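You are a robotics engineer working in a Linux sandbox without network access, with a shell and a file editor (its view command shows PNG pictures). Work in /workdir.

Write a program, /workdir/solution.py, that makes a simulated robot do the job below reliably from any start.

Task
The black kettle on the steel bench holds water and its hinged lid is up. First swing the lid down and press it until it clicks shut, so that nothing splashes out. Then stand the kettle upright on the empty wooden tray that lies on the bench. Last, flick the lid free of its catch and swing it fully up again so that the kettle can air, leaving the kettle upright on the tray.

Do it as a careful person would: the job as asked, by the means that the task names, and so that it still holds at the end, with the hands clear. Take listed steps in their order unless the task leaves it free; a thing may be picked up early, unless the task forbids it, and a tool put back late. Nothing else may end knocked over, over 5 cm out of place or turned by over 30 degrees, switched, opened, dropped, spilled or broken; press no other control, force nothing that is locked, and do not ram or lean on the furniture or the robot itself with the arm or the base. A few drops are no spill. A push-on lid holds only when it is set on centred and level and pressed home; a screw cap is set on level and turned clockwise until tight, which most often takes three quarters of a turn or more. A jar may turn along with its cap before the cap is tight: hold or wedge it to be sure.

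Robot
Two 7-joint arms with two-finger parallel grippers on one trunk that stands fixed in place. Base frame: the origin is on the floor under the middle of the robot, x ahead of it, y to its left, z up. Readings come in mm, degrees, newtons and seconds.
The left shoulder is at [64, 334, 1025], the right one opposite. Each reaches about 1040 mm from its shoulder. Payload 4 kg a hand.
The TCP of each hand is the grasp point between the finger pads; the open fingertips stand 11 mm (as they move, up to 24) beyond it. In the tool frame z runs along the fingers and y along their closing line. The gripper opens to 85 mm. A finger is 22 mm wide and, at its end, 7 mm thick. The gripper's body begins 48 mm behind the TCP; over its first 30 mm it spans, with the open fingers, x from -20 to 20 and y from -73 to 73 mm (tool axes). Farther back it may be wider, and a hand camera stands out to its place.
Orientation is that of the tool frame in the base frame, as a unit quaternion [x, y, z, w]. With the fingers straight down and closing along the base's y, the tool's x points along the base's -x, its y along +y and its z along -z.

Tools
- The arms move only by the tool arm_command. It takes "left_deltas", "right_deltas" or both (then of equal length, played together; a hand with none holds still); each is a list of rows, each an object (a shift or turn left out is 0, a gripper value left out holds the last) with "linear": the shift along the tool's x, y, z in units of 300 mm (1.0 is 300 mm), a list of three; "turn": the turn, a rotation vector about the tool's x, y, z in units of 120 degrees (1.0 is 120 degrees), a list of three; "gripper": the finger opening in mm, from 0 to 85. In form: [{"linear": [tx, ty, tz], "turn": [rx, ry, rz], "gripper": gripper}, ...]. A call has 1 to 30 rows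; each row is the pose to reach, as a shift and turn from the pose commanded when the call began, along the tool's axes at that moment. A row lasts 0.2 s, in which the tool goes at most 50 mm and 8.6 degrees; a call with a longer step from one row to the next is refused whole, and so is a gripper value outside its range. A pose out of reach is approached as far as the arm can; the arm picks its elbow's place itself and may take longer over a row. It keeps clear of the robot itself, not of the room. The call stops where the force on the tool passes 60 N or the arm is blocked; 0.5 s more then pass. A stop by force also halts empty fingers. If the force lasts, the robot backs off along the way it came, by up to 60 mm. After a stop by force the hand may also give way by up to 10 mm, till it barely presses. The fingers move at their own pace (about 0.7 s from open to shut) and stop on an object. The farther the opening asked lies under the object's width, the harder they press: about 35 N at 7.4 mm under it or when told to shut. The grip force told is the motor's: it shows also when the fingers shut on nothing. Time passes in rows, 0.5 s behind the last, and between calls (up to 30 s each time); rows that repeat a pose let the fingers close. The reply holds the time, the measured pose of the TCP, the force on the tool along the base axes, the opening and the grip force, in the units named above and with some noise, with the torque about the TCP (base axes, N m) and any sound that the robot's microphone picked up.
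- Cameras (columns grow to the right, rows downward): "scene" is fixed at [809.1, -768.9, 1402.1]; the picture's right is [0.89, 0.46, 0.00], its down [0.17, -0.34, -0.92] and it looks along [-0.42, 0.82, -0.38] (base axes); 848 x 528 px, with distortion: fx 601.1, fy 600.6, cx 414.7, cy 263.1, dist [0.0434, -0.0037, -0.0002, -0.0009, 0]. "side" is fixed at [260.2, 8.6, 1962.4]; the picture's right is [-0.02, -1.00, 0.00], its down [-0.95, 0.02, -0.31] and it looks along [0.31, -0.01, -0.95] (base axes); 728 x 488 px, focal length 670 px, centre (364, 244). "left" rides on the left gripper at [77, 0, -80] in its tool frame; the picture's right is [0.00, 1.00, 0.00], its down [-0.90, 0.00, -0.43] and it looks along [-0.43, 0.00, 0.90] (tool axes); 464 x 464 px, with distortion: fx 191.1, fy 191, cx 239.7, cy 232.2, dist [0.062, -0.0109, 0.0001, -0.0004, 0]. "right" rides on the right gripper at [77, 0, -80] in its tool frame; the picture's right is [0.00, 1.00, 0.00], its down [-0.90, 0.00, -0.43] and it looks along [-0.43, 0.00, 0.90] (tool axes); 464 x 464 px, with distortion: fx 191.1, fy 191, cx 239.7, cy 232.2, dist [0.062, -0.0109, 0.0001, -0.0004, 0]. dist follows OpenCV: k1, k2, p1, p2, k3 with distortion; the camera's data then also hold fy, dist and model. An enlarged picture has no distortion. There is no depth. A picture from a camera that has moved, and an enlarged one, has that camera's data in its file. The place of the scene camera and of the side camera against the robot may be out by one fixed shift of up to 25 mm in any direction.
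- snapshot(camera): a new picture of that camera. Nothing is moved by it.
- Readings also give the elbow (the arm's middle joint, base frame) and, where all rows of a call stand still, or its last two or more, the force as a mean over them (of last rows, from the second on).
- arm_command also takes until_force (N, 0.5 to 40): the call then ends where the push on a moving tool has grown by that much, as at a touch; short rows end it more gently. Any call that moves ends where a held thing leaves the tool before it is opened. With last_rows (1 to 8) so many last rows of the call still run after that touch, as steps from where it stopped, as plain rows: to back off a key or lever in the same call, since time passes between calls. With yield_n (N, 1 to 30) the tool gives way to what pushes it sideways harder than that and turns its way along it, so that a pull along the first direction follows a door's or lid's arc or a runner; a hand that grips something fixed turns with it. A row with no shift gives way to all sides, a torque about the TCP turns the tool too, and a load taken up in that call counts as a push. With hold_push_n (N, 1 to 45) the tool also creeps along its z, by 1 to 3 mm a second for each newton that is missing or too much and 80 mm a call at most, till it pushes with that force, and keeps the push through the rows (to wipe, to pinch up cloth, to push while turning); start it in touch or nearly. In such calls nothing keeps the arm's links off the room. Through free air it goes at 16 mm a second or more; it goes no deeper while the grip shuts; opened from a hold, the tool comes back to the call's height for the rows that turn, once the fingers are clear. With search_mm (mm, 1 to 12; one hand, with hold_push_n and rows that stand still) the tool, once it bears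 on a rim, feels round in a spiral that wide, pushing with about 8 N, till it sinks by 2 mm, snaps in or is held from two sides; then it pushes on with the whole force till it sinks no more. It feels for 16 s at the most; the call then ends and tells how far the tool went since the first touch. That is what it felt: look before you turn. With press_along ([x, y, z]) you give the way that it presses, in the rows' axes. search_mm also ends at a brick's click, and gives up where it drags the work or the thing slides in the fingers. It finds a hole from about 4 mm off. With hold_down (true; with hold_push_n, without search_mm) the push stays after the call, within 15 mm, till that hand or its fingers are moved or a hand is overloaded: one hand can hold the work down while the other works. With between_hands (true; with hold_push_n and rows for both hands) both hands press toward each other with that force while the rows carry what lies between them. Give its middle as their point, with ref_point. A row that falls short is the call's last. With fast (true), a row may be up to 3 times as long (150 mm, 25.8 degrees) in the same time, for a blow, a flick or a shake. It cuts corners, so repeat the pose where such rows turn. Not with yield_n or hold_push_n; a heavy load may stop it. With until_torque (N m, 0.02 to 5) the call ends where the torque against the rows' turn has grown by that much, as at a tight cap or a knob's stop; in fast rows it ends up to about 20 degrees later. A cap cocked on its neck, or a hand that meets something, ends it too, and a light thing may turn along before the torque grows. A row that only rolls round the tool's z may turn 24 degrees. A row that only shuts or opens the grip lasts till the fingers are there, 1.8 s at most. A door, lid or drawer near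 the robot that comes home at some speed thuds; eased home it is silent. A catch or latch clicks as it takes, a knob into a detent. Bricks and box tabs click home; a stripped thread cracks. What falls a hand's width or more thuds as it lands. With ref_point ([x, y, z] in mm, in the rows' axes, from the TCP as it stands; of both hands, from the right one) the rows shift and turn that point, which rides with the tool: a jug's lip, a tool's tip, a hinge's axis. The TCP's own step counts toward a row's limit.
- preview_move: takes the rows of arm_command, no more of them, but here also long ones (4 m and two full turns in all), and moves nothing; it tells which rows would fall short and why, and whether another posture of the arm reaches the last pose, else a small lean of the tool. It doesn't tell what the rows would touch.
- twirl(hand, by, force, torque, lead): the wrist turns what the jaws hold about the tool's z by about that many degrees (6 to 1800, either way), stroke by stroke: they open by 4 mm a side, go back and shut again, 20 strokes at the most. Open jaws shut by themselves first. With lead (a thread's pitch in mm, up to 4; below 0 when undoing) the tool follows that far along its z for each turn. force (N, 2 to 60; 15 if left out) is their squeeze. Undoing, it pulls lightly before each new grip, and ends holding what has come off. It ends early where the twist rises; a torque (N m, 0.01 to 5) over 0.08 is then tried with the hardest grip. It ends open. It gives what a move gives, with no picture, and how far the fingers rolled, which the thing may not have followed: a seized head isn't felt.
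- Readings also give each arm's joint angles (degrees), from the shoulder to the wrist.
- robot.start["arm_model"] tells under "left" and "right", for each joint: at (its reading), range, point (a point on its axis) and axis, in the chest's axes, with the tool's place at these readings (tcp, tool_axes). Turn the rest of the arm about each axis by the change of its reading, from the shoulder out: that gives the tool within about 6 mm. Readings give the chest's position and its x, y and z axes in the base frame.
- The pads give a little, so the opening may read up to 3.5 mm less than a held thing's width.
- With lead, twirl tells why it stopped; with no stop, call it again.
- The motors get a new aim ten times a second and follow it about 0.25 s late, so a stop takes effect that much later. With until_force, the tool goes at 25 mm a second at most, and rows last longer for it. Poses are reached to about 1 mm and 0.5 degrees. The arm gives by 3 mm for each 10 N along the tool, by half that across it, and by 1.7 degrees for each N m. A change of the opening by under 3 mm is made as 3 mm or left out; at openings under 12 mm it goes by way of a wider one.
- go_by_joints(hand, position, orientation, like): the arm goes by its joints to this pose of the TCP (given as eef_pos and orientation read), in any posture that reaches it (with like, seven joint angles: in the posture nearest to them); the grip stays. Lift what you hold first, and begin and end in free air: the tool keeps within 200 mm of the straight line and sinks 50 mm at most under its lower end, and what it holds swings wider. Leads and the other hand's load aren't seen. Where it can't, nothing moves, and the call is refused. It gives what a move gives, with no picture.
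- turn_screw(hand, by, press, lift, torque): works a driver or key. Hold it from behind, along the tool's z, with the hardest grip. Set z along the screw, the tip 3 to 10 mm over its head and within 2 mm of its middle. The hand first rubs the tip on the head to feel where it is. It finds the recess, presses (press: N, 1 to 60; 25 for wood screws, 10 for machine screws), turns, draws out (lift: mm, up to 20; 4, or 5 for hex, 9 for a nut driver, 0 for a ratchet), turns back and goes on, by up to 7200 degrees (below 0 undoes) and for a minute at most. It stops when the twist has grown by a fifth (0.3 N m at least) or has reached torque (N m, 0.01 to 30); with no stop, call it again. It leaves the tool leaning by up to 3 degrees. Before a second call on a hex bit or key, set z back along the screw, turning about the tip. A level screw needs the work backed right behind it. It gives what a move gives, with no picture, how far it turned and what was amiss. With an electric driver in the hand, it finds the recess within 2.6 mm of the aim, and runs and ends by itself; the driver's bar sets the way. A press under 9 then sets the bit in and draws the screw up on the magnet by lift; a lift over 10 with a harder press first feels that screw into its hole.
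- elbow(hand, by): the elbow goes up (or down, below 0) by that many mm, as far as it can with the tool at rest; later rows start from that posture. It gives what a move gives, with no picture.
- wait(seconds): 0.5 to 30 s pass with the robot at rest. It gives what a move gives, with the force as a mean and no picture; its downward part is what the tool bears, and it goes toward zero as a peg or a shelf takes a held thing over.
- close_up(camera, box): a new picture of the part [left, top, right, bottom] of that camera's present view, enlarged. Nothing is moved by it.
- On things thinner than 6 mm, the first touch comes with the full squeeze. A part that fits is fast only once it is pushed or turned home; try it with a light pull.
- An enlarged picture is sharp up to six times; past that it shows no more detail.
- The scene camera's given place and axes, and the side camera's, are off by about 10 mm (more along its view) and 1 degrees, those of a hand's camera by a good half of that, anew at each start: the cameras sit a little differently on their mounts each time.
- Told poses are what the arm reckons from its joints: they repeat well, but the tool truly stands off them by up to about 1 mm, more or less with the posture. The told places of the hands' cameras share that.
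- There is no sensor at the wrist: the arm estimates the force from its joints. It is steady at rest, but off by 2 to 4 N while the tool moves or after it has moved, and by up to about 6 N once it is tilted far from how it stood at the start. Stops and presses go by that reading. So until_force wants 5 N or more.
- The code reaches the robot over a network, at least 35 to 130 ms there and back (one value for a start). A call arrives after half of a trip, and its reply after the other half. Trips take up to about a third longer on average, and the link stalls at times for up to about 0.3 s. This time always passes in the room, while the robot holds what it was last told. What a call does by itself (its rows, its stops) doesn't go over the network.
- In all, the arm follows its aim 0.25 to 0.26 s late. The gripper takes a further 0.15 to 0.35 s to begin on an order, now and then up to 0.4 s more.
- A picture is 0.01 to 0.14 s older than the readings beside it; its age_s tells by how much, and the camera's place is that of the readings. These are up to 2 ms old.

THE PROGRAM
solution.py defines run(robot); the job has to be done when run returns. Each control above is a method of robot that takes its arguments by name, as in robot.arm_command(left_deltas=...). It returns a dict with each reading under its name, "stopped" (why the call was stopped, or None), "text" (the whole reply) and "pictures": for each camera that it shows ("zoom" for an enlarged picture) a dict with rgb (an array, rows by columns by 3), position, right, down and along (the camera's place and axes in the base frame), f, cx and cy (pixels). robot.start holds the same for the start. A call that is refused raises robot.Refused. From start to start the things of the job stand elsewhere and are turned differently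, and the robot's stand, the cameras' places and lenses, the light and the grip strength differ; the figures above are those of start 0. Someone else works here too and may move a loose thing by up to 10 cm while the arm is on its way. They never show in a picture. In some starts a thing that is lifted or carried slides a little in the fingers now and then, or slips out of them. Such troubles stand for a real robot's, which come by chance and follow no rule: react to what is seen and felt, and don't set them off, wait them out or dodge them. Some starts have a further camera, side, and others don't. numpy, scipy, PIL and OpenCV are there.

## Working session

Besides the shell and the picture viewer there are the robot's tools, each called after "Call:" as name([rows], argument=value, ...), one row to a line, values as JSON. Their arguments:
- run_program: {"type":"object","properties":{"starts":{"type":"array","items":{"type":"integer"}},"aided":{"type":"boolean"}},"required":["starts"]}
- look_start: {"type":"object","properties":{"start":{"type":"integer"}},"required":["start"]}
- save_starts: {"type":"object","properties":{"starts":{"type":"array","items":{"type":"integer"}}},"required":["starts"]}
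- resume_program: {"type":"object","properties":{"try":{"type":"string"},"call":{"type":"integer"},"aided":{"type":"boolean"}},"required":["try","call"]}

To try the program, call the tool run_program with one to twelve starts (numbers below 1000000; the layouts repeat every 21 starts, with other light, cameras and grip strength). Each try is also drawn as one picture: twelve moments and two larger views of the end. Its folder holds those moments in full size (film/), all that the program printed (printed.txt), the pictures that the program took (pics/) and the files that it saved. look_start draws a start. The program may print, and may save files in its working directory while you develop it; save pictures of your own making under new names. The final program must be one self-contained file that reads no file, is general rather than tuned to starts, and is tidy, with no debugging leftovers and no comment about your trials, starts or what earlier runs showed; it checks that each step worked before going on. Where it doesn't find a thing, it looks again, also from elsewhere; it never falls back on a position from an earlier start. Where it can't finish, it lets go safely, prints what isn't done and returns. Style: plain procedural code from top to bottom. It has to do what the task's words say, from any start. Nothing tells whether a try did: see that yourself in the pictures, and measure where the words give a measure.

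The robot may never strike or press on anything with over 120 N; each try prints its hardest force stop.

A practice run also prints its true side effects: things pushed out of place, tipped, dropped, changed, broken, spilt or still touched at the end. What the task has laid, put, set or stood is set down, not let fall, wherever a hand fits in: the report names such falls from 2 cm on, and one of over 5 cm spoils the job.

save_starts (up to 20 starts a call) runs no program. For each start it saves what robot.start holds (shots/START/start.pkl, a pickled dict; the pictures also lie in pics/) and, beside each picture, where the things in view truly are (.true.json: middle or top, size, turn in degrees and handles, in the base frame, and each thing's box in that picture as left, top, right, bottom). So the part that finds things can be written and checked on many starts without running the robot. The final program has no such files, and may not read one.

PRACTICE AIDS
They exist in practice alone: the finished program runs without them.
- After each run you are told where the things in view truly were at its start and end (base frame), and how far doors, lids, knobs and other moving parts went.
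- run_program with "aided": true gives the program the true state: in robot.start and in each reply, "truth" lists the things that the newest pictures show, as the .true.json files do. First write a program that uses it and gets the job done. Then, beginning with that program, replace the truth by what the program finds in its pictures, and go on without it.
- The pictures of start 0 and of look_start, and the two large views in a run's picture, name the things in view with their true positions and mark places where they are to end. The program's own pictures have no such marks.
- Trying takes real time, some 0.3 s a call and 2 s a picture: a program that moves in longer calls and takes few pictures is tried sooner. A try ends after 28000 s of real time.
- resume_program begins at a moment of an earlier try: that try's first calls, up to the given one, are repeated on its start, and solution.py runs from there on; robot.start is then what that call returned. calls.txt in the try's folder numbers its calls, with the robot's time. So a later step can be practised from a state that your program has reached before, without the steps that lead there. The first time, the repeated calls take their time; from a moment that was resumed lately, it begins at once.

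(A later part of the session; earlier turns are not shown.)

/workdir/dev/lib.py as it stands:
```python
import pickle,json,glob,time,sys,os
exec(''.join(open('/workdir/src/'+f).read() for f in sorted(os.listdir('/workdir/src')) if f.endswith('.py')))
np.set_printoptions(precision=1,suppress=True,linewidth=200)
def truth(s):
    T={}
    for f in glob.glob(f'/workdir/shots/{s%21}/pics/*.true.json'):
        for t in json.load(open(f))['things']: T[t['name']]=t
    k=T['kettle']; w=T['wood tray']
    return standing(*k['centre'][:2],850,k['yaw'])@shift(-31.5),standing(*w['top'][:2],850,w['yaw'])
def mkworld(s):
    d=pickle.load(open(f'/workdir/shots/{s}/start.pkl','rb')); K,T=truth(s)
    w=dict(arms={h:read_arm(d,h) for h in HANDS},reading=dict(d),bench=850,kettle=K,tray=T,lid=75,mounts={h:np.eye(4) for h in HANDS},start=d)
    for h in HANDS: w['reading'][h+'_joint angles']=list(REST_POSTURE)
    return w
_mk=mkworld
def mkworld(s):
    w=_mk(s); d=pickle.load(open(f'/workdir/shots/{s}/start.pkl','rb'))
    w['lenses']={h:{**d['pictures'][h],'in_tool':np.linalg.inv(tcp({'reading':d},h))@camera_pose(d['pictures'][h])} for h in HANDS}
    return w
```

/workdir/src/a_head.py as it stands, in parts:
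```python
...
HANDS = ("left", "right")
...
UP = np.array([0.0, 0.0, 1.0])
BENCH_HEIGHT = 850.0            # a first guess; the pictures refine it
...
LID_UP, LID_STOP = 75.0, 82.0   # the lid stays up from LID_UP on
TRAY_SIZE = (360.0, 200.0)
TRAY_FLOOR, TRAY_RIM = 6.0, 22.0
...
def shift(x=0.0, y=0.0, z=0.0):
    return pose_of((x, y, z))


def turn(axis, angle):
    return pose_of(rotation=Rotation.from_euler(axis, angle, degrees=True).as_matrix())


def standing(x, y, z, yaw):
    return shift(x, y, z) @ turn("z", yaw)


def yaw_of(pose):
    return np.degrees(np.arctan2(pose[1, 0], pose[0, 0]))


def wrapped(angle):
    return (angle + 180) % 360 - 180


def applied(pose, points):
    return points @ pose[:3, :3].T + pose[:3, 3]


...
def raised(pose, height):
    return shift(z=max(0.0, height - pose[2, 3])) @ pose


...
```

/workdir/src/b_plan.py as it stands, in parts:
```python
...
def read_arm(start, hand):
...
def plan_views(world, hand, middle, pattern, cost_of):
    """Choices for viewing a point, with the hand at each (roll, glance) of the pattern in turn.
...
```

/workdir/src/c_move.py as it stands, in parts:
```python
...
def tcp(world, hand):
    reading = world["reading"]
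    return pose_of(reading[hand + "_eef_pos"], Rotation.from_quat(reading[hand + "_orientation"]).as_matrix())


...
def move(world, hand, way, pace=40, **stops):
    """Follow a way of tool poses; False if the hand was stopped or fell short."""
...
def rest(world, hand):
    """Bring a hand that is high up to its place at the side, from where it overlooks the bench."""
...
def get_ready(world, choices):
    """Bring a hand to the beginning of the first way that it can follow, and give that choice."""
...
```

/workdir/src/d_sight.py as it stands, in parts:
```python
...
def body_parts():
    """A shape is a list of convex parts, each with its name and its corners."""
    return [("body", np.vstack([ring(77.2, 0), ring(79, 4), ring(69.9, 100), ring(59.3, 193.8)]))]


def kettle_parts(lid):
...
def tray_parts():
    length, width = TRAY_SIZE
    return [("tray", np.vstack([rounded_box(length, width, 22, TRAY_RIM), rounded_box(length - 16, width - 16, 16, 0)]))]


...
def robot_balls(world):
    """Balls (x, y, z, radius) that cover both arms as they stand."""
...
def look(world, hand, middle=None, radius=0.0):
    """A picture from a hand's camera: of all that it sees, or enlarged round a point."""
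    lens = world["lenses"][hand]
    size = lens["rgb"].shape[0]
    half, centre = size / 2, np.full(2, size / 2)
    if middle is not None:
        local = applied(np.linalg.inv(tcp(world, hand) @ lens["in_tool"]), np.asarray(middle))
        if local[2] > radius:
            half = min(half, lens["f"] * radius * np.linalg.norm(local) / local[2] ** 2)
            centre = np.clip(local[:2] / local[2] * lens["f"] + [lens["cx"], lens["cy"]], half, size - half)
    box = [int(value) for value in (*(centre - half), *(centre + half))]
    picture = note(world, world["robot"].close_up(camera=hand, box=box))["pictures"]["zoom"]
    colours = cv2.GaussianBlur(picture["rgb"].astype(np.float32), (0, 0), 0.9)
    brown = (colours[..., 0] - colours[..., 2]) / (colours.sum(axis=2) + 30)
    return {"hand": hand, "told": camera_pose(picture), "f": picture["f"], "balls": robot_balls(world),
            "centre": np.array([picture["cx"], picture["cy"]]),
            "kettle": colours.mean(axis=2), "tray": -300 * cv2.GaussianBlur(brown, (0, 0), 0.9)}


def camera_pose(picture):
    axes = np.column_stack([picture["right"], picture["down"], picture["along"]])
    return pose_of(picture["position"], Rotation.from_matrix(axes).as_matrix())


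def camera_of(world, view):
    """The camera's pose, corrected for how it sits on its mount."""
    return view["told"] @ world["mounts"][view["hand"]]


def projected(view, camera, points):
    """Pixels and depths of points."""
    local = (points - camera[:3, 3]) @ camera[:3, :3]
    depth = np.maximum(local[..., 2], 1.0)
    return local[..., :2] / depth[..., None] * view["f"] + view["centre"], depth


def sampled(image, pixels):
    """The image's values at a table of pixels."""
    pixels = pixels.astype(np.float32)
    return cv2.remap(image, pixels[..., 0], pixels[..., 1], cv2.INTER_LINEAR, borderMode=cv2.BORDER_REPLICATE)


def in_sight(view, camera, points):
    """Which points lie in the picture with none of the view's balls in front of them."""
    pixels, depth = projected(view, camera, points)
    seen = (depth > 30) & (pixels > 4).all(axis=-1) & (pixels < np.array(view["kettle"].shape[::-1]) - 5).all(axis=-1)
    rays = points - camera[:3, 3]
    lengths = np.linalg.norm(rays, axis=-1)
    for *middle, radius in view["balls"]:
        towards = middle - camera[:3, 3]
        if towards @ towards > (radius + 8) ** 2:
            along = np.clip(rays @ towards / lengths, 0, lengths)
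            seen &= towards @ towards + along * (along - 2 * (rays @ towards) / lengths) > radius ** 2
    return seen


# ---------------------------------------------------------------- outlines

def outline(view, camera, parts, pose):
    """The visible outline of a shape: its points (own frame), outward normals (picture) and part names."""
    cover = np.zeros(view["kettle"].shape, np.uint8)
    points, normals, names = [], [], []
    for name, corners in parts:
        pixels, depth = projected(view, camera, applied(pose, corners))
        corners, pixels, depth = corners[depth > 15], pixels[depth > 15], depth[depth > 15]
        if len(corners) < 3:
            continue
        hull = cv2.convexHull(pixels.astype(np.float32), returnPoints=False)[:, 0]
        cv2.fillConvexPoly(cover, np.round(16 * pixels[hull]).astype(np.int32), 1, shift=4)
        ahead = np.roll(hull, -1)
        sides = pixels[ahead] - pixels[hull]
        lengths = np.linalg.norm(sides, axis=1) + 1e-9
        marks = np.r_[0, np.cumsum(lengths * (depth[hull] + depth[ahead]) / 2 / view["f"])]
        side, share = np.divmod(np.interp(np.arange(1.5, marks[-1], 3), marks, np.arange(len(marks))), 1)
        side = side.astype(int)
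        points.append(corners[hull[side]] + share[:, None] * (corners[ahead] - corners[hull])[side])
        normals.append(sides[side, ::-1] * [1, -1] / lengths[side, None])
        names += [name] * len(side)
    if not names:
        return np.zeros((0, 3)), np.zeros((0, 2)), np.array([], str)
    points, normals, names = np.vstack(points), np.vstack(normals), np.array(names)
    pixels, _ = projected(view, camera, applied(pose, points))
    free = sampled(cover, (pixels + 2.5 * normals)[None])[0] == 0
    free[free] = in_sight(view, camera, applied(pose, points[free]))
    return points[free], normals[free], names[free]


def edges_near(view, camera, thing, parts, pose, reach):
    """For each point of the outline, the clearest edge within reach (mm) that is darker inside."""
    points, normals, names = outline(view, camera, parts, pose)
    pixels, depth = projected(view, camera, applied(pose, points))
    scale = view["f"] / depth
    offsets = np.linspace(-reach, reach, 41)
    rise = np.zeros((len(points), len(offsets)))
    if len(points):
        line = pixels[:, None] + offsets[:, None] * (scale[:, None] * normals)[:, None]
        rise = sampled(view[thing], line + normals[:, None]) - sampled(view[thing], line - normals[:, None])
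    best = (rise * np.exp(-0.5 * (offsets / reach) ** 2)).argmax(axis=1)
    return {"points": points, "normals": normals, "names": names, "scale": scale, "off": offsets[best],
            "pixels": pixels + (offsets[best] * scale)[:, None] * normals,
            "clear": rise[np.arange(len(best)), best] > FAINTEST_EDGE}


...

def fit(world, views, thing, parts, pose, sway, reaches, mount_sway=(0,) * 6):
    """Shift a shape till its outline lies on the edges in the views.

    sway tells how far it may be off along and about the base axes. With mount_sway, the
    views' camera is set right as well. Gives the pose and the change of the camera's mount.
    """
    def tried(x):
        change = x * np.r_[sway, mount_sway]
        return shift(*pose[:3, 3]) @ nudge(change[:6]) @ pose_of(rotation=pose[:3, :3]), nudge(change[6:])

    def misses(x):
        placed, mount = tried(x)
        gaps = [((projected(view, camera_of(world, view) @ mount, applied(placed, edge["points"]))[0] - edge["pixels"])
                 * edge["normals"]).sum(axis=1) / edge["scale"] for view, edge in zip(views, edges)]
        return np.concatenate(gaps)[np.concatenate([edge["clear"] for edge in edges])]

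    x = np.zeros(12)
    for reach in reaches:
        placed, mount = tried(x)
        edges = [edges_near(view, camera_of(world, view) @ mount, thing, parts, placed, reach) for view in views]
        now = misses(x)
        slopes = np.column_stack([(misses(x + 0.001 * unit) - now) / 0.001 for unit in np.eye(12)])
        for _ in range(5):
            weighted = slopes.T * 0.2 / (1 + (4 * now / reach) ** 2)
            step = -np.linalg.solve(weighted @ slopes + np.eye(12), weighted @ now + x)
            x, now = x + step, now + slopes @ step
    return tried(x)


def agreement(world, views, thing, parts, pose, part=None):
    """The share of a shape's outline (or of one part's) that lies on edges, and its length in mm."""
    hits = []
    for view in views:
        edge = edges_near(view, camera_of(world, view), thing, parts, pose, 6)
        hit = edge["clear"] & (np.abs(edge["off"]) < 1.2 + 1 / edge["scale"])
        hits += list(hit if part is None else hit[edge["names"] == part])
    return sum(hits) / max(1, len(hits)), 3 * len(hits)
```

```bash
cd /workdir; python3 - <<'E'
p='src/d_sight.py'; s=open(p).read()
s=s.replace('''    return {"hand": hand, "told": camera_pose(picture), "f": picture["f"], "balls": robot_balls(world),
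''','''    return {"camera": camera_pose(picture) @ world["mounts"][hand], "f": picture["f"], "balls": robot_balls(world),
''')
s=s.replace('''def camera_of(world, view):
    """The camera's pose, corrected for how it sits on its mount."""
    return view["told"] @ world["mounts"][view["hand"]]
''','''def remounted(views, mount):
    return [{**view, "camera": view["camera"] @ mount} for view in views]
''')
s=s.replace('''def projected(view, camera, points):
    """Pixels and depths of points."""
    local = (points - camera[:3, 3]) @ camera[:3, :3]
''','''def projected(view, points):
    """Pixels and depths of points."""
    local = (points - view["camera"][:3, 3]) @ view["camera"][:3, :3]
''')
a=s.index("def in_sight"); b=s.index("# ---------------------------------------------------------------- outlines")
s=s[:a]+'''def unhidden(eye, points, balls):
    """Which points have none of the balls between them and the eye."""
    rays = points - eye
    lengths = np.linalg.norm(rays, axis=-1)
    free = np.ones(lengths.shape, bool)
    for *middle, radius in balls:
        towards = middle - eye
        if towards @ towards > (radius + 8) ** 2:
            abreast = rays @ towards / lengths
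            along = np.clip(abreast, 0, lengths)
            free &= towards @ towards + along * (along - 2 * abreast) > radius ** 2
    return free


def in_sight(view, points):
    pixels, depth = projected(view, points)
    inside = (pixels > 4).all(axis=-1) & (pixels < np.array(view["kettle"].shape[::-1]) - 5).all(axis=-1)
    seen = inside & (depth > 30)
    seen[seen] = unhidden(view["camera"][:3, 3], points[seen], view["balls"])
    return seen


'''+s[b:]
s=s.replace("def outline(view, camera, parts","def outline(view, parts").replace("projected(view, camera, ","projected(view, ").replace("in_sight(view, camera, ","in_sight(view, ")
s=s.replace("def edges_near(view, camera, thing","def edges_near(view, thing").replace("outline(view, camera, parts","outline(view, parts")
s=s.replace("def fit(world, views,","def fit(views,")
s=s.replace('''        gaps = [((projected(view, camera_of(world, view) @ mount, applied(placed, edge["points"]))[0] - edge["pixels"])
                 * edge["normals"]).sum(axis=1) / edge["scale"] for view, edge in zip(views, edges)]
''','''        gaps = [((projected(view, applied(placed, edge["points"]))[0] - edge["pixels"]) * edge["normals"]).sum(axis=1)
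                / edge["scale"] for view, edge in zip(remounted(views, mount), edges)]
''')
s=s.replace("[edges_near(view, camera_of(world, view) @ mount, thing, parts, placed, reach) for view in views]","[edges_near(view, thing, parts, placed, reach) for view in remounted(views, mount)]")
s=s.replace("def agreement(world, views,","def agreement(views,").replace("edges_near(view, camera_of(world, view), thing","edges_near(view, thing")
s+='''

# ---------------------------------------------------------------- searching pictures

def bench_grid(step):
    return np.stack(np.meshgrid(np.arange(240, 1040, step), np.arange(-720, 720, step), indexing="ij"), axis=-1)


def contrast(view, inner, outer):
    """How much darker the picture is at the inner pixels than at the outer ones."""
    inside, outside = sampled(view["kettle"], inner), sampled(view["kettle"], outer)
    return np.clip((outside - inside) / (outside + inside + 10), -0.1, 0.3)


def kettle_spots(views, height):
    """The three places on the bench where a kettle's cone would stand out darkest."""
    places = bench_grid(8.0).reshape(-1, 2)
    angles, heights = np.array([(side * 90, z) for side in (1, -1) for z in range(15, 190, 28)]
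                               + [(a, 0) for a in range(-60, 61, 20)] + [(a, 194) for a in range(120, 241, 30)]).T
    score = np.zeros(len(places))
    for view in views:
        towards = view["camera"][:2, 3] - places
        around = np.arctan2(towards[:, 1], towards[:, 0])[:, None] + np.radians(angles)
        outward = np.stack([np.cos(around), np.sin(around), 0 * around], axis=-1) * (79 - 0.1 * heights[:, None])
        axis = np.column_stack([places, np.full(len(places), height)])[:, None] + heights[:, None] * UP
        inner, outer = (projected(view, axis + share * outward)[0] for share in (0.8, 1.22))
        score += (contrast(view, inner, outer) * in_sight(view, axis + outward)).mean(axis=1)
    spots = []
    for _ in range(3):
        spots.append(np.r_[places[score.argmax()], height])
        score[np.linalg.norm(places - spots[-1][:2], axis=1) < 70] = -np.inf
    return spots


def likeness(views, parts, pose):
    """How well a kettle's outline fits the views, forgiving a few mm."""
    total = 0.0
    for view in views:
        points, normals, _ = outline(view, parts, pose)
        if len(points):
            pixels, depth = projected(view, applied(pose, points))
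            outward = normals * (5 * view["f"] / depth[:, None])
            total += (contrast(view, (pixels - outward)[None], (pixels + outward)[None]) - 0.1).sum()
    return total


def search_kettle(views, spot, sway, mount_sway=(0,) * 6):
    """The kettle's pose near a spot, the lid's angle and the change of the camera's mount."""
    pose, mount = fit(views, "kettle", body_parts(), shift(*spot), np.multiply(sway, [1, 1, 1, 0, 0, 0]),
                      (18, 12, 8, 5), mount_sway)
    shapes = {lid: kettle_parts(lid) for lid in (0, LID_UP, LID_STOP)}
    _, lid, yaw = max((likeness(remounted(views, mount), shapes[lid], pose @ turn("z", yaw)), lid, yaw)
                      for lid in (0, LID_UP) for yaw in range(0, 360, 6))
    pose, change = fit(remounted(views, mount), "kettle", shapes[lid], pose @ turn("z", yaw), sway, (8, 5), mount_sway)
    views = remounted(views, mount @ change)
    lid = max(shapes, key=lambda lid: support(views, "kettle", shapes[lid], pose))
    pose, last = fit(views, "kettle", shapes[lid], pose, sway, (4, 3, 3), mount_sway)
    return pose, lid, mount @ change @ last


def support(views, thing, parts, pose):
    """The length of outline that lies on edges, less the length that does not."""
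    share, length = agreement(views, thing, parts, pose)
    return (2 * share - 1) * length


def search_tray(views, height):
    """The pose at which a rectangle of the tray's size stands out brownest from the bench."""
    step = 4.0
    grid = bench_grid(step)
    points = np.concatenate([grid, np.full((*grid.shape[:2], 1), height + TRAY_RIM)], axis=-1)
    plan, count = np.zeros(grid.shape[:2]), np.zeros(grid.shape[:2])
    for view in views:
        seen = in_sight(view, points)
        tone = sampled(view["tray"], projected(view, points)[0])
        if seen.any():
            plan += seen * np.clip(np.median(tone[seen]) - tone, 0, 50)
            count += seen
    plan /= np.maximum(count, 1)
    offsets = np.stack(np.meshgrid(*[np.arange(-240, 241, step)] * 2, indexing="ij"), axis=-1)
    found = []
    for yaw in range(0, 180, 4):
        beyond = (np.abs(offsets @ turn("z", yaw)[:2, :2]) - np.divide(TRAY_SIZE, 2)).max(axis=-1)
        inside, around = (beyond < 0) & (beyond > -40), (beyond > 0) & (beyond < 25)
        score = cv2.filter2D(plan, -1, inside / inside.sum() - around / around.sum(), borderType=cv2.BORDER_CONSTANT)
        found.append((score.max(), *grid.reshape(-1, 2)[score.argmax()], yaw))
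    _, x, y, yaw = max(found)
    return standing(x, y, height, yaw)
'''
open(p,'w').write(s)
E
cat > dev/collect.py <<'E'
import pickle
np.set_printoptions(precision=1,suppress=True,linewidth=200)
def new_world(robot):
    start = robot.start
    world = {"robot": robot, "reading": start, "clicks": 0, "bench": BENCH_HEIGHT, "lid": LID_UP,
             "arms": {hand: read_arm(start, hand) for hand in HANDS}, "mounts": {hand: np.eye(4) for hand in HANDS}}
    world["lenses"] = {hand: {**start["pictures"][hand], "in_tool": np.linalg.inv(tcp(world, hand)) @ camera_pose(start["pictures"][hand])} for hand in HANDS}
    return world
TR={}; LOG=[]; LAST={}
_note=note
def note(world,reply):
    for t in reply.get('truth') or []:
        o=TR.get(t['name'])
        if o and t['name'] in('kettle','wooden tray') and np.abs(np.array(o['centre'])-t['centre']).max()>3: print('   TRUTH',t['name'],o['centre'],o['yaw'],'->',t['centre'],t['yaw'],t['tilt'])
        TR[t['name']]=t
    LAST['reply']=reply
    ex=[x for x in reply['text'].split('\n') if not x.startswith(('left_','right_','chest','t:','right joints','left joints','taken','every row')) and 'times;' not in x]
    if ex: print('   >>',reply.get('t'),[x[:150] for x in ex])
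    return _note(world,reply)
def tk():
    k=TR['kettle']; return standing(*k['centre'][:2],k['foot_top_z'][0],k['yaw'])@shift(-31.5)
def tt():
    w=TR['wooden tray']; return standing(*w['centre'][:2],850,w['yaw'])
def shot(world,hand,tag,*a):
    v=look(world,hand,*a)
    LOG.append(dict(tag=tag,hand=hand,pic=dict(LAST['reply']['pictures']['zoom']),balls=v['balls'],truth=dict(TR),tool=tcp(world,hand)))
    return v
def run(robot):
    world=new_world(robot); note(world,robot.start); world['kettle']=tk()
    try:
        for hand in HANDS: move(world, hand, [raised(tcp(world, hand), world["bench"] + 420)])
        for hand in HANDS: rest(world, hand)
        for hand in HANDS:
            shot(world,hand,'whole'); shot(world,hand,'restk',tk()[:3,3]+150*UP,210); shot(world,hand,'restt',tt()[:3,3],230)
        print([l['pic']['rgb'].shape for l in LOG],[round(l['pic']['f']) for l in LOG])
        for hand in HANDS:
            world['kettle']=tk(); mid=tk()[:3,3]+150*UP
            c=get_ready(world,plan_views(world,hand,mid,[(-90,22),(-30,-22),(30,22),(90,-22)],lambda a,e:0.1*abs(e-47)))
            print('cal',hand,world['reading']['t'],c and (c['cost'],np.degrees(c['posture'])),world['reading'][hand+'_joint angles'])
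            if c:
                for i in range(1,13,3):
                    ok=move(world,hand,c['way'][i:i+3]); shot(world,hand,'cal',mid,230)
                move(world,hand,c['way'][-1:])
            rest(world,hand)
        print('end',world['reading']['t'])
    finally:
        pickle.dump(LOG,open('log.pkl','wb'))
E
cat src/a_head.py <(echo;echo) src/b_plan.py src/c_move.py src/d_sight.py dev/collect.py > solution.py; python3 -c "import solution"
```

```text
(no output)
```

Call:
run_program(starts=[0,12], aided=true)

```text
start 0: the program crashed; ended at 17 s after 8 calls; force stops 0; side effects: none; picture: runs/010_start0/film.png
truly, at the start (base frame, mm): kettle lid middle [622.0, -226.0, 1105.0], turned to 74.9 degrees (shut 0.0, open 82.0); kettle middle [615.0, -240.0, 948.0], turned 61.0 degrees; wood tray top [555.0, 243.0, 856.0], turned 88.0 degrees
truly, at the end (base frame, mm): kettle lid middle [622.0, -226.0, 1105.0], turned to 74.9 degrees (shut 0.0, open 82.0); kettle middle [615.0, -240.0, 948.0], turned 61.0 degrees; wood tray top [555.0, 243.0, 856.0], turned 88.0 degrees
truly, parts that move: kettle lid turns from 0 (shut) to 82 (open) degrees: 74.9 at the start, 74.9 to 74.9 on the way, 74.9 at the end
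   >> 1.3 ['left hand out of reach, approached as far as the arm can: row 1 (row 1: joint 6 at its end (1 is at the shoulder); short by 21.0 mm and 0.0 degrees)']
Traceback (most recent call last):
  File "solution.py", line 796, in run
    shot(world,hand,'whole'); shot(world,hand,'restk',tk()[:3,3]+150*UP,210); shot(world,hand,'restt',tt()[:3,3],230)
                                                                                                      ~~^^
  File "solution.py", line 785, in tt
    w=TR['wooden tray']; return standing(*w['centre'][:2],850,w['yaw'])
      ~~^^^^^^^^^^^^^^^
KeyError: 'wooden tray'

start 12: the program ran to its end; ended at 81 s after 40 calls; force stops 0; side effects: none; picture: runs/010_start12/film.png
truly, at the start (base frame, mm): kettle lid middle [496.0, -321.0, 1105.0], turned to 74.9 degrees (shut 0.0, open 82.0); kettle middle [498.0, -336.0, 948.0], turned 94.0 degrees; wood tray top [693.0, 292.0, 856.0], turned -173.0 degrees; wooden tray middle [693.0, 292.0, 861.0], turned -173.0 degrees
truly, at the end (base frame, mm): kettle lid middle [496.0, -321.0, 1105.0], turned to 74.9 degrees (shut 0.0, open 82.0); kettle middle [498.0, -336.0, 948.0], turned 94.0 degrees; wood tray top [693.0, 292.0, 856.0], turned -173.0 degrees
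truly, parts that move: kettle lid turns from 0 (shut) to 82 (open) degrees: 74.9 at the start, 74.9 to 74.9 on the way, 74.9 at the end; kettle switch turns from 0 (shut) to 14 (open) degrees: 0 at the start, 0 to 0 on the way, 0 at the end
[(464, 464, 3), (464, 464, 3), (464, 464, 3), (464, 464, 3), (464, 464, 3), (464, 464, 3)] [203, 655, 673, 203, 525, 802]
cal left 35.0 (np.float64(5.662173355095146), array([ 21.1,  11.6, -59.7,  80.2,  48.6,  64.9, -36. ])) [22.0, 11.3, -58.3, 80.2, 48.0, 64.6, -35.5]
cal right 63.9 (np.float64(4.540954958614186), array([ 21.2, -28.9,  -2.9,  98.8,  36. ,  80.5, 150.8])) [21.4, -29.1, -2.8, 98.9, 36.1, 80.5, 150.7]
end 80.5
```

```bash
cd /workdir; python3 - <<'E'
import glob,json
for s in range(40):
    T={}
    for f in glob.glob(f'shots/{s}/pics/*.true.json'):
        for t in json.load(open(f))['things']: T[t['name']]=t
    print(s,'wooden tray' in T and T['wooden tray']['size'][0],T['wood tray']['size'][0],end=' | ')
E
python3 - <<'E'
p='/workdir/dev/collect.py'; s=open(p).read()
s=s.replace("w=TR['wooden tray']; return standing(*w['centre'][:2],850,w['yaw'])","w=TR['wood tray']; return standing(*w['top'][:2],850,w['yaw'])")
s=s.replace("        o=TR.get(t['name'])\n        if o and t['name'] in('kettle','wooden tray')","        o=TR.get(t['name'])\n        if t['name']=='wood tray': t['centre']=t['top']; t['tilt']=0\n        if o and t['name'] in('kettle','wood tray')")
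open(p,'w').write(s)
E
cat > dev/mk.sh <<'E'
#!/bin/bash
cd /workdir; cat src/a_head.py <(echo;echo) src/[b-z]_*.py "$@" > solution.py; python3 -c "import solution" && wc -l solution.py; rm -rf __pycache__
E
chmod +x dev/mk.sh; dev/mk.sh dev/collect.py
cat >> dev/lib.py <<'E'
def toview(l,mount=np.eye(4)):
    class R:
        def close_up(s,**k): return {'text':'','pictures':{'zoom':l['pic']}}
    global robot_balls
    rb=robot_balls; robot_balls=lambda w:l['balls']
    v=look({'robot':R(),'clicks':0,'lenses':{l['hand']:{'rgb':l['pic']['rgb']}},'mounts':{l['hand']:mount}},l['hand']); robot_balls=rb
    v['rgb']=l['pic']['rgb']; return v
def ltruth(l):
    k=l['truth']['kettle']; w=l['truth']['wood tray']
    return standing(*k['centre'][:2],k['foot_top_z'][0],k['yaw'])@shift(-31.5),standing(*w['top'][:2],850,w['yaw']),l['truth']['kettle lid']['now']
def draw(v,shapes=(),mask=False,sc=1):
    im=(255*(v['rgb']/255)**0.7).astype(np.uint8)
    if mask:
        g=np.stack(np.meshgrid(np.arange(464),np.arange(464)),-1); ray=np.concatenate([(g-v['centre'])/v['f'],np.ones((464,464,1))],-1)*300
        m=~unhidden(v['camera'][:3,3],applied(v['camera'],ray),v['balls']); im[m,2]=im[m,2]//2+80
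    im=cv2.resize(im,None,fx=sc,fy=sc)
    for thing,parts,pose in shapes:
        e=edges_near(v,thing,parts,pose,6); px=projected(v,applied(pose,e['points']))[0]; hit=e['clear']&(np.abs(e['off'])<1.2+1/e['scale'])
        for q,h in zip(px,hit): cv2.circle(im,(int((q[0]+.5)*sc),int((q[1]+.5)*sc)),1,(0,255,0) if h else (255,0,0),-1)
    return im
def sheet(ims,cols,name='/workdir/pics/z.png'):
    ims=list(ims)+[0*ims[0]]*(-len(ims)%cols)
    cv2.imwrite(name,np.vstack([np.hstack(ims[i:i+cols]) for i in range(0,len(ims),cols)])[...,::-1])
E
cat > dev/t3.py <<'E'
exec(open('dev/lib.py').read())
L=pickle.load(open('runs/010_start12/log.pkl','rb'))
ims=[]
for l in L[:12]:
    K,T,lid=ltruth(l); v=toview(l); ims.append(draw(v,[('kettle',kettle_parts(lid),K)] if l['tag'] in('cal','restk') else [('tray',tray_parts(),T)] if l['tag']=='restt' else [],mask=True,sc=0.8))
sheet(ims,4)
E
python3 dev/t3.py
```

```text
0 False 336.0 | 1 False 336.0 | 2 360.0 336.0 | 3 360.0 336.0 | 4 False 336.0 | 5 False 336.0 | 6 False 336.0 | 7 False 336.0 | 8 False 336.0 | 9 False 336.0 | 10 False 336.0 | 11 360.0 336.0 | 12 360.0 336.0 | 13 False 336.0 | 14 False 336.0 | 15 False 336.0 | 16 False 336.0 | 17 False 336.0 | 18 False 336.0 | 19 False 336.0 | 20 False 336.0 | 21 False 336.0 | 22 False 336.0 | 23 False 336.0 | 24 360.0 336.0 | 25 False 336.0 | 26 False 336.0 | 27 False 336.0 | 28 False 336.0 | 29 False 336.0 | 30 False 336.0 | 31 False 336.0 | 32 360.0 336.0 | 33 360.0 336.0 | 34 False 336.0 | 35 False 336.0 | 36 False 336.0 | 37 False 336.0 | 38 False 336.0 | 39 360.0 336.0 | 810 solution.py
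```

View /workdir/pics/z.png

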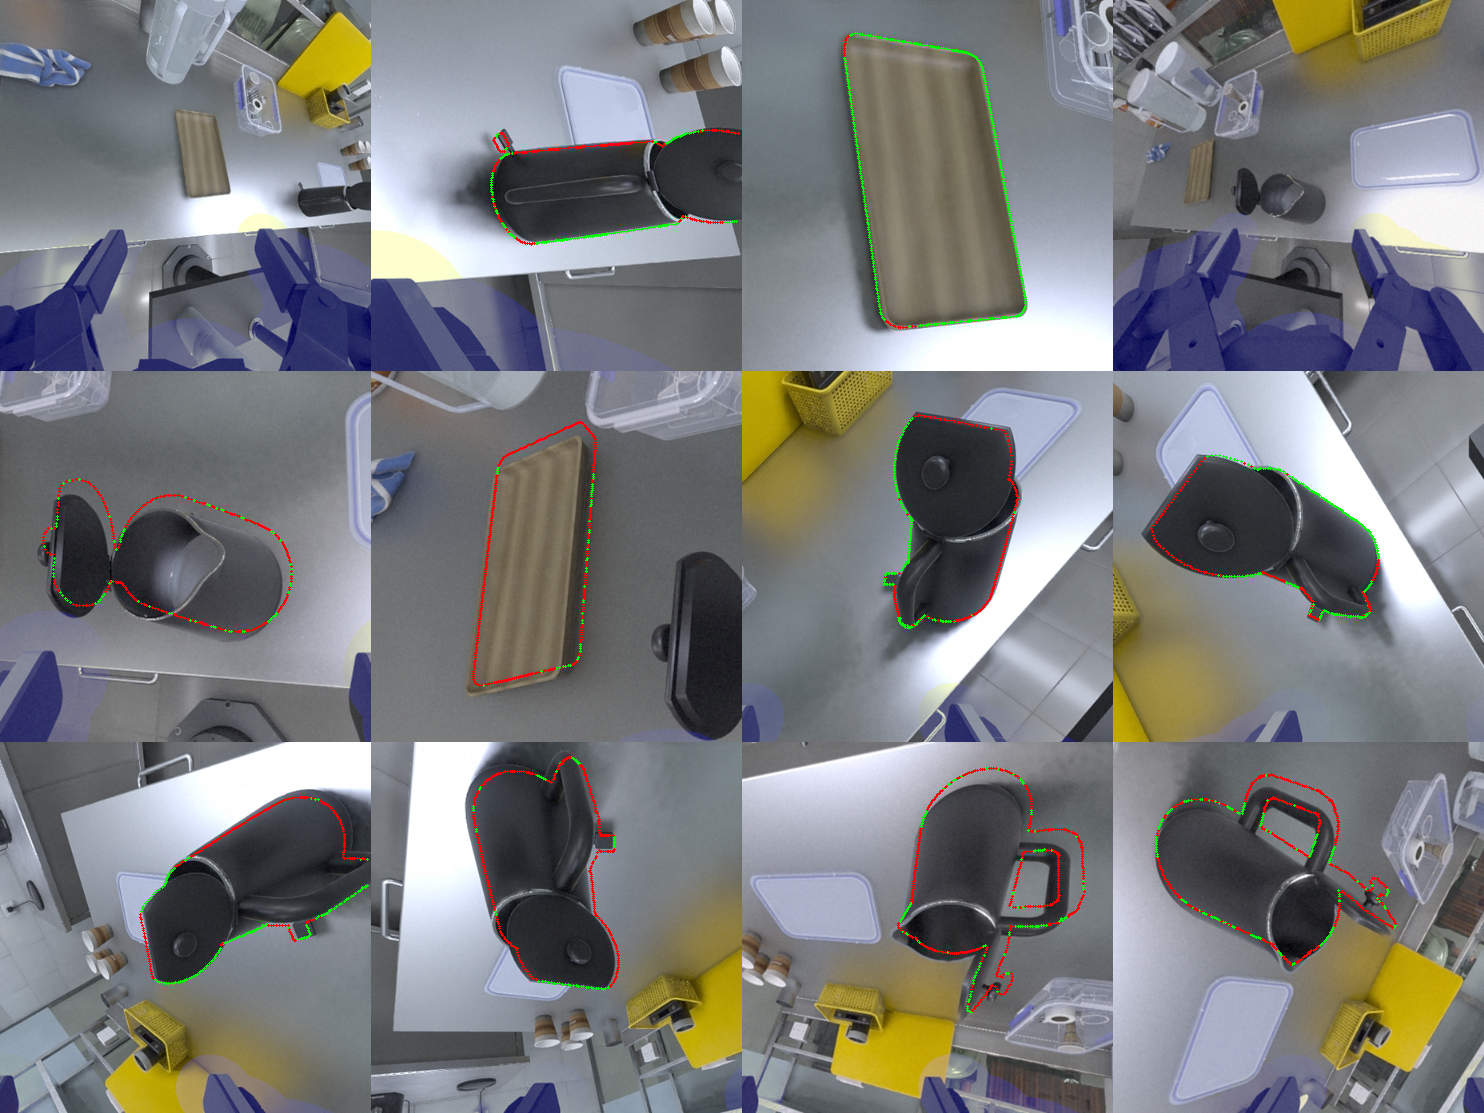

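```bash
cd /workdir; cat > dev/t4.py <<'E'
exec(open('dev/lib.py').read())
def err(P,K): return np.r_[P[:3,3]-K[:3,3],wrapped(yaw_of(P)-yaw_of(K))]
def terr(P,K): e=err(P,K); e[3]=(e[3]+90)%180-90; return e
for f in sys.argv[1:]:
    L=pickle.load(open(f+'/log.pkl','rb')); print(f)
    get=lambda tag,h,m=np.eye(4):[toview(l,m) for l in L if l['tag']==tag and l['hand']==h]
    K,T,lid=ltruth([l for l in L if l['tag']=='whole'][-1]); t=time.time()
    sp=kettle_spots(get('whole','left')+get('whole','right'),850); print('  spots',[round(np.linalg.norm(s-K[:3,3])) for s in sp],'tray',terr(search_tray(get('whole','left')+get('whole','right'),850),T),round(time.time()-t,1))
    M={}
    for h in HANDS:
        vs=get('cal',h); t=time.time()
        if not vs: continue
        K,T,lid=ltruth([l for l in L if l['tag']=='cal' and l['hand']==h][-1])
        s=kettle_spots(vs,850)[0]
        P,l,m=search_kettle(vs,s,(30,30,3,0,0,10),(7,7,7,.6,.6,.6)); M[h]=m; vs=remounted(vs,m)
        print('  ',h,err(P,K),l,'mount',m[:3,3],np.degrees(Rotation.from_matrix(m[:3,:3]).as_rotvec())*10,[round(agreement([v],'kettle',kettle_parts(l),P)[0],2) for v in vs],np.round(agreement(vs,'kettle',kettle_parts(l),P,'handle'),2).tolist(),round(time.time()-t,1))
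    if len(M)<2: continue
    K,T,lid=ltruth([l for l in L if l['tag']=='restk'][-1])
    for hs in (['left'],['right'],HANDS):
        vs=sum([get('restk',h,M[h]) for h in hs],[]); P,l,_=search_kettle(vs,sp[0],(30,30,0,0,0,10))
        vt=sum([get('restt',h,M[h]) for h in hs],[]); Q,_=fit(vt,'tray',tray_parts(),T@standing(6,-5,0,2),(30,30,0,0,0,10),(16,10,6,4,3))
        print('   rest',hs[0][0]+hs[-1][0],err(P,K),l,np.round([*agreement(vs,'kettle',kettle_parts(l),P),*agreement(vs,'kettle',kettle_parts(l),P,'handle')],2).tolist(),'tray',terr(Q,T),np.round(agreement(vt,'tray',tray_parts(),Q),2).tolist())
E
python3 dev/t4.py runs/010_start12
```

```text
runs/010_start12
  spots [9, 88, 850] tray [-5.  4.  0.  1.] 1.2
   left [-0.1 -1.8 -4.  -0.3] 75.0 mount [ 0.8 -4.8  9.1] [-3.1 -0.6  5. ] [np.float64(0.92), np.float64(0.91), np.float64(0.93), np.float64(0.93)] [0.98, 864.0] 2.1
   right [-1.2  0.2 -2.4  0.2] 75.0 mount [ 4.8 -8.3 -9.3] [ 3.5  4.8 -3.3] [np.float64(0.83), np.float64(0.85), np.float64(0.88), np.float64(0.8)] [0.89, 2058.0] 2.3
   rest ll [-1.  -0.1  0.   0.1] 75.0 [0.86, 930.0, 0.0, 0.0] tray [-1.7 -0.7  0.   0.2] [0.86, 1014.0]
   rest rr [-4.   0.7  0.  -1. ] 75.0 [0.89, 870.0, 1.0, 18.0] tray [-6.9 -0.5  0.  -0.2] [0.65, 951.0]
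   rest lr [-1.6  1.   0.  -0.3] 75.0 [0.78, 1794.0, 1.0, 18.0] tray [-3.3  0.   0.  -0.2] [0.62, 1968.0]
```

Call:
run_program(starts=[0,1,3,6,8,11,15,18], aided=true)

```text
start 0: the program ran to its end; ended at 72 s after 40 calls; force stops 0; side effects: none; picture: runs/011_start0/film.png
truly, at the start (base frame, mm): kettle lid middle [622.0, -226.0, 1105.0], turned to 74.9 degrees (shut 0.0, open 82.0); kettle middle [615.0, -240.0, 948.0], turned 61.0 degrees; wood tray top [555.0, 243.0, 856.0], turned 88.0 degrees
truly, at the end (base frame, mm): kettle lid middle [622.0, -226.0, 1105.0], turned to 74.9 degrees (shut 0.0, open 82.0); kettle middle [615.0, -240.0, 948.0], turned 61.0 degrees; wood tray top [555.0, 243.0, 856.0], turned 88.0 degrees
truly, parts that move: kettle lid turns from 0 (shut) to 82 (open) degrees: 74.9 at the start, 74.9 to 74.9 on the way, 74.9 at the end
   >> 1.3 ['left hand out of reach, approached as far as the arm can: row 1 (row 1: joint 6 at its end (1 is at the shoulder); short by 21.0 mm and 0.0 degrees)']
[(464, 464, 3), (464, 464, 3), (464, 464, 3), (464, 464, 3), (464, 464, 3), (464, 464, 3)] [203, 669, 672, 203, 580, 766]
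cal left 23.1 (np.float64(3.785309287695916), array([-17.5,   6.7, -69.7,  84.7,  27.7,  49.9,  -7.9])) [-15.7, 6.0, -66.8, 84.8, 26.1, 49.3, -6.9]
cal right 50.0 (np.float64(3.1548614436762676), array([  7.4, -21.2,  38.6,  99.4, -33.5,  88.8,  57.1])) [7.6, -21.3, 38.7, 99.5, -33.4, 88.7, 56.8]
end 71.9

start 1: the program ran to its end; ended at 69 s after 40 calls; force stops 0; side effects: none; picture: runs/011_start1/film.png
truly, at the start (base frame, mm): kettle lid middle [572.0, -258.0, 1105.0], turned to 74.9 degrees (shut 0.0, open 82.0); kettle middle [569.0, -273.0, 948.0], turned 77.0 degrees; wood tray top [676.0, 215.0, 856.0], turned -99.0 degrees
truly, at the end (base frame, mm): kettle lid middle [572.0, -258.0, 1105.0], turned to 74.9 degrees (shut 0.0, open 82.0); kettle middle [569.0, -273.0, 948.0], turned 77.0 degrees; wood tray top [676.0, 215.0, 856.0], turned -99.0 degrees
truly, parts that move: kettle lid turns from 0 (shut) to 82 (open) degrees: 74.9 at the start, 74.9 to 74.9 on the way, 74.9 at the end; kettle switch turns from 0 (shut) to 14 (open) degrees: 0 at the start, 0 to 0 on the way, 0 at the end; middle bench drawer slides from 0 (shut) to 340 (open) mm: 0 at the start, 0 to 0 on the way, 0 at the end
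   >> 1.1 ['left hand out of reach, approached as far as the arm can: row 1 (row 1: joint 6 at its end (1 is at the shoulder); short by 12.0 mm and 0.0 degrees)']
[(464, 464, 3), (464, 464, 3), (464, 464, 3), (464, 464, 3), (464, 464, 3), (464, 464, 3)] [203, 659, 700, 203, 562, 786]
cal left 24.1 (np.float64(4.237514251914904), array([-34. , -21.5, -57.3, 101.6, -36.5,  34.5,  36.7])) [-34.1, -21.6, -57.4, 101.7, -36.5, 34.4, 36.7]
cal right 51.1 (np.float64(3.8347504597867657), array([ 19.9, -11.4,  45.7,  79.3,  -6.9,  93.9, 134.9])) [18.4, -11.3, 44.7, 79.4, -7.2, 93.8, 135.2]
end 69.1

start 3: the program ran to its end; ended at 67 s after 40 calls; force stops 0; side effects: none; picture: runs/011_start3/film.png
truly, at the start (base frame, mm): kettle lid middle [586.0, -175.0, 1105.0], turned to 74.9 degrees (shut 0.0, open 82.0); kettle middle [598.0, -166.0, 948.0], turned -143.0 degrees; wood tray top [536.0, 80.0, 856.0], turned -179.0 degrees; wooden tray middle [536.0, 80.0, 861.0], turned -179.0 degrees; kettle switch middle [521.0, -103.0, 872.0], turned to 0.0 degrees (shut 0.0, open 14.0)
truly, at the end (base frame, mm): kettle lid middle [586.0, -175.0, 1105.0], turned to 74.9 degrees (shut 0.0, open 82.0); kettle middle [598.0, -166.0, 948.0], turned -143.0 degrees; wood tray top [536.0, 80.0, 856.0], turned -179.0 degrees
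truly, parts that move: kettle lid turns from 0 (shut) to 82 (open) degrees: 74.9 at the start, 74.9 to 74.9 on the way, 74.9 at the end; kettle switch turns from 0 (shut) to 14 (open) degrees: 0 at the start, 0 to 0 on the way, 0 at the end
[(464, 464, 3), (464, 464, 3), (464, 464, 3), (464, 464, 3), (464, 464, 3), (464, 464, 3)] [203, 657, 708, 203, 610, 733]
cal left 25.6 (np.float64(6.267848683835904), array([ 28.2,  11.5,  -6.5,  59.8,  -7.6,  89.7, -65.6])) [27.8, 11.6, -6.7, 59.7, -7.9, 89.8, -65.2]
cal right 48.5 (np.float64(3.236820528140853), array([ -5.3,  -5.9,  -2.2,  78.2,  -8.3,  88.3, 112. ])) [-5.3, -5.8, -2.0, 78.1, -8.5, 88.4, 112.0]
end 67.0

start 6: the program ran to its end; ended at 71 s after 40 calls; force stops 0; side effects: none; picture: runs/011_start6/film.png
truly, at the start (base frame, mm): kettle lid middle [609.0, -142.0, 1105.0], turned to 74.9 degrees (shut 0.0, open 82.0); kettle middle [597.0, -133.0, 948.0], turned -39.0 degrees; wood tray top [524.0, 306.0, 856.0], turned -17.0 degrees; kettle switch middle [556.0, -223.0, 872.0], turned to 0.0 degrees (shut 0.0, open 14.0)
truly, at the end (base frame, mm): kettle lid middle [609.0, -142.0, 1105.0], turned to 74.9 degrees (shut 0.0, open 82.0); kettle middle [597.0, -133.0, 948.0], turned -39.0 degrees; wood tray top [524.0, 306.0, 856.0], turned -17.0 degrees
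truly, parts that move: kettle lid turns from 0 (shut) to 82 (open) degrees: 74.9 at the start, 74.9 to 74.9 on the way, 74.9 at the end; kettle switch turns from 0 (shut) to 14 (open) degrees: 0 at the start, 0 to 0 on the way, 0 at the end
[(464, 464, 3), (464, 464, 3), (464, 464, 3), (464, 464, 3), (464, 464, 3), (464, 464, 3)] [203, 637, 643, 203, 601, 762]
cal left 22.9 (np.float64(5.044973121961125), array([ 15.6, -15. , -33.5,  97. ,  24.4,  60.2, -25.1])) [14.9, -15.2, -34.0, 97.1, 24.5, 60.0, -25.2]
cal right 48.9 (np.float64(3.435085681059067), array([ 12. , -12. ,  37.8,  95.5, -40.1,  97.3,  69.5])) [11.5, -11.9, 37.5, 95.7, -40.2, 97.3, 69.8]
end 70.9

start 8: the program ran to its end; ended at 68 s after 40 calls; force stops 0; side effects: none; picture: runs/011_start8/film.png
truly, at the start (base frame, mm): kettle lid middle [560.0, -162.0, 1105.0], turned to 74.9 degrees (shut 0.0, open 82.0); kettle middle [545.0, -160.0, 948.0], turned -9.0 degrees; wood tray top [487.0, 271.0, 856.0], turned -106.0 degrees; kettle switch middle [553.0, -259.0, 872.0], turned to 0.0 degrees (shut 0.0, open 14.0)
truly, at the end (base frame, mm): kettle lid middle [560.0, -162.0, 1105.0], turned to 74.9 degrees (shut 0.0, open 82.0); kettle middle [545.0, -160.0, 948.0], turned -9.0 degrees; wood tray top [487.0, 271.0, 856.0], turned -106.0 degrees
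truly, parts that move: kettle lid turns from 0 (shut) to 82 (open) degrees: 74.9 at the start, 74.9 to 74.9 on the way, 74.9 at the end; kettle switch turns from 0 (shut) to 14 (open) degrees: 0 at the start, 0 to 0 on the way, 0 at the end
   >> 1.4 ['left hand out of reach, approached as far as the arm can: row 1 (row 1: joint 6 at its end (1 is at the shoulder); short by 12.0 mm and 0.0 degrees)']
[(464, 464, 3), (464, 464, 3), (464, 464, 3), (464, 464, 3), (464, 464, 3), (464, 464, 3)] [203, 625, 644, 203, 581, 743]
cal left 26.1 (np.float64(4.564576030420117), array([-67.3, -21.2, -73. ,  71.1, -37.3,  98.5, -48.1])) [-67.0, -21.1, -72.9, 71.2, -37.1, 98.3, -48.1]
cal right 51.5 (np.float64(4.571988211936832), array([ 22.6, -21.8, -16.4,  94.8,  29.6,  74.8, 151.9])) [23.9, -21.8, -15.8, 94.9, 30.1, 75.0, 151.2]
end 68.4

start 11: the program ran to its end; ended at 76 s after 40 calls; force stops 0; side effects: none; picture: runs/011_start11/film.png
truly, at the start (base frame, mm): kettle lid middle [598.0, -270.0, 1105.0], turned to 74.9 degrees (shut 0.0, open 82.0); kettle middle [583.0, -265.0, 948.0], turned -20.0 degrees; wood tray top [502.0, 160.0, 856.0], turned 0.0 degrees; wooden tray middle [502.0, 160.0, 861.0], turned 0.0 degrees
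truly, at the end (base frame, mm): kettle lid middle [598.0, -270.0, 1105.0], turned to 74.9 degrees (shut 0.0, open 82.0); kettle middle [583.0, -265.0, 948.0], turned -20.0 degrees; wood tray top [502.0, 160.0, 856.0], turned 0.0 degrees
truly, parts that move: kettle lid turns from 0 (shut) to 82 (open) degrees: 74.9 at the start, 74.9 to 74.9 on the way, 74.9 at the end; kettle switch turns from 0 (shut) to 14 (open) degrees: 0 at the start, 0 to 0 on the way, 0 at the end
   >> 0.9 ['left hand out of reach, approached as far as the arm can: row 1 (row 1: joint 6 at its end (1 is at the shoulder); short by 20.0 mm and 0.0 degrees)']
[(464, 464, 3), (464, 464, 3), (464, 464, 3), (464, 464, 3), (464, 464, 3), (464, 464, 3)] [203, 649, 683, 203, 571, 740]
cal left 26.9 (np.float64(5.89431633712379), array([ -38.5,   31.5,  -96.4,   93.8, -150.8,  -25.1,  -87.7])) [-38.6, 31.5, -96.4, 94.0, -150.7, -24.7, -87.4]
cal right 52.5 (np.float64(3.6961488621911736), array([-11.1, -13.9,  18.1,  91.4, -32.7,  98.6,  48.8])) [-10.1, -13.9, 18.7, 91.5, -32.5, 98.4, 48.6]
end 75.5

start 15: the program ran to its end; ended at 84 s after 43 calls; force stops 0; side effects: none; picture: runs/011_start15/film.png
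truly, at the start (base frame, mm): kettle lid middle [563.0, -147.0, 1105.0], turned to 74.9 degrees (shut 0.0, open 82.0); kettle middle [578.0, -148.0, 948.0], turned 177.0 degrees; wood tray top [656.0, 236.0, 856.0], turned -90.0 degrees; kettle switch middle [558.0, -50.0, 872.0], turned to 0.0 degrees (shut 0.0, open 14.0)
truly, at the end (base frame, mm): kettle lid middle [563.0, -147.0, 1105.0], turned to 74.9 degrees (shut 0.0, open 82.0); kettle middle [578.0, -148.0, 948.0], turned 177.0 degrees; wood tray top [656.0, 236.0, 856.0], turned -90.0 degrees
truly, parts that move: kettle lid turns from 0 (shut) to 82 (open) degrees: 74.9 at the start, 74.9 to 74.9 on the way, 74.9 at the end; kettle switch turns from 0 (shut) to 14 (open) degrees: 0 at the start, 0 to 0 on the way, 0 at the end
   >> 1.0 ['left hand out of reach, approached as far as the arm can: row 1 (row 1: joint 6 at its end (1 is at the shoulder); short by 4.0 mm and 0.0 degrees)']
[(464, 464, 3), (464, 464, 3), (464, 464, 3), (464, 464, 3), (464, 464, 3), (464, 464, 3)] [203, 652, 694, 203, 602, 786]
cal left 27.1 (np.float64(6.073176443704057), array([ -47.8,   42.5, -101.3,   88.6, -154.3,  -35.1,  -72. ])) [-47.6, 43.0, -101.8, 88.7, -152.9, -35.1, -73.1]
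   >> None ['right hand would fall short: row 13, 14, 15, 16 (row 13: joint 6, 7 at its end (1 is at the shoulder); short by 1.0 mm and 24.0 degrees; another postu']
DEV not ready 0 right
cal right 61.0 (np.float64(3.4776393418509426), array([ 14.7, -26.1,  18.2, 104.7, -30.6,  72.1,  34.8])) [14.8, -26.2, 18.3, 104.8, -30.6, 72.0, 35.0]
end 83.7

start 18: the program ran to its end; ended at 72 s after 40 calls; force stops 0; side effects: none; picture: runs/011_start18/film.png
truly, at the start (base frame, mm): kettle lid middle [721.0, -294.0, 1105.0], turned to 74.9 degrees (shut 0.0, open 82.0); kettle middle [730.0, -282.0, 948.0], turned -129.0 degrees; wood tray top [561.0, 162.0, 856.0], turned -100.0 degrees
truly, at the end (base frame, mm): kettle lid middle [721.0, -294.0, 1105.0], turned to 74.9 degrees (shut 0.0, open 82.0); kettle middle [730.0, -282.0, 948.0], turned -129.0 degrees; wood tray top [561.0, 162.0, 856.0], turned -100.0 degrees
truly, parts that move: kettle lid turns from 0 (shut) to 82 (open) degrees: 74.9 at the start, 74.9 to 74.9 on the way, 74.9 at the end; kettle switch turns from 0 (shut) to 14 (open) degrees: 0 at the start, 0 to 0 on the way, 0 at the end; middle bench drawer slides from 0 (shut) to 340 (open) mm: 0 at the start, 0 to 0 on the way, 0 at the end; right box clip turns from 0 (shut) to 198 (open) degrees: 197 at the start, 197 to 197 on the way, 197 at the end
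   >> 1.3 ['left hand out of reach, approached as far as the arm can: row 1 (row 1: joint 6 at its end (1 is at the shoulder); short by 24.0 mm and 1.0 degrees)']
[(464, 464, 3), (464, 464, 3), (464, 464, 3), (464, 464, 3), (464, 464, 3), (464, 464, 3)] [203, 698, 692, 203, 591, 752]
cal left 25.0 (np.float64(5.490969272930085), array([ -0.6,  10.7, -31.1,  85.4,  -0.4,  27.7,  21.7])) [0.5, 10.5, -29.8, 85.4, -0.8, 27.8, 21.8]
cal right 48.3 (np.float64(2.710058003948124), array([-48.1,   1.6, -16.5,  85.9, -46.4,  86.1,  61. ])) [-45.3, 1.6, -13.6, 86.0, -46.5, 86.1, 61.0]
end 71.8
```

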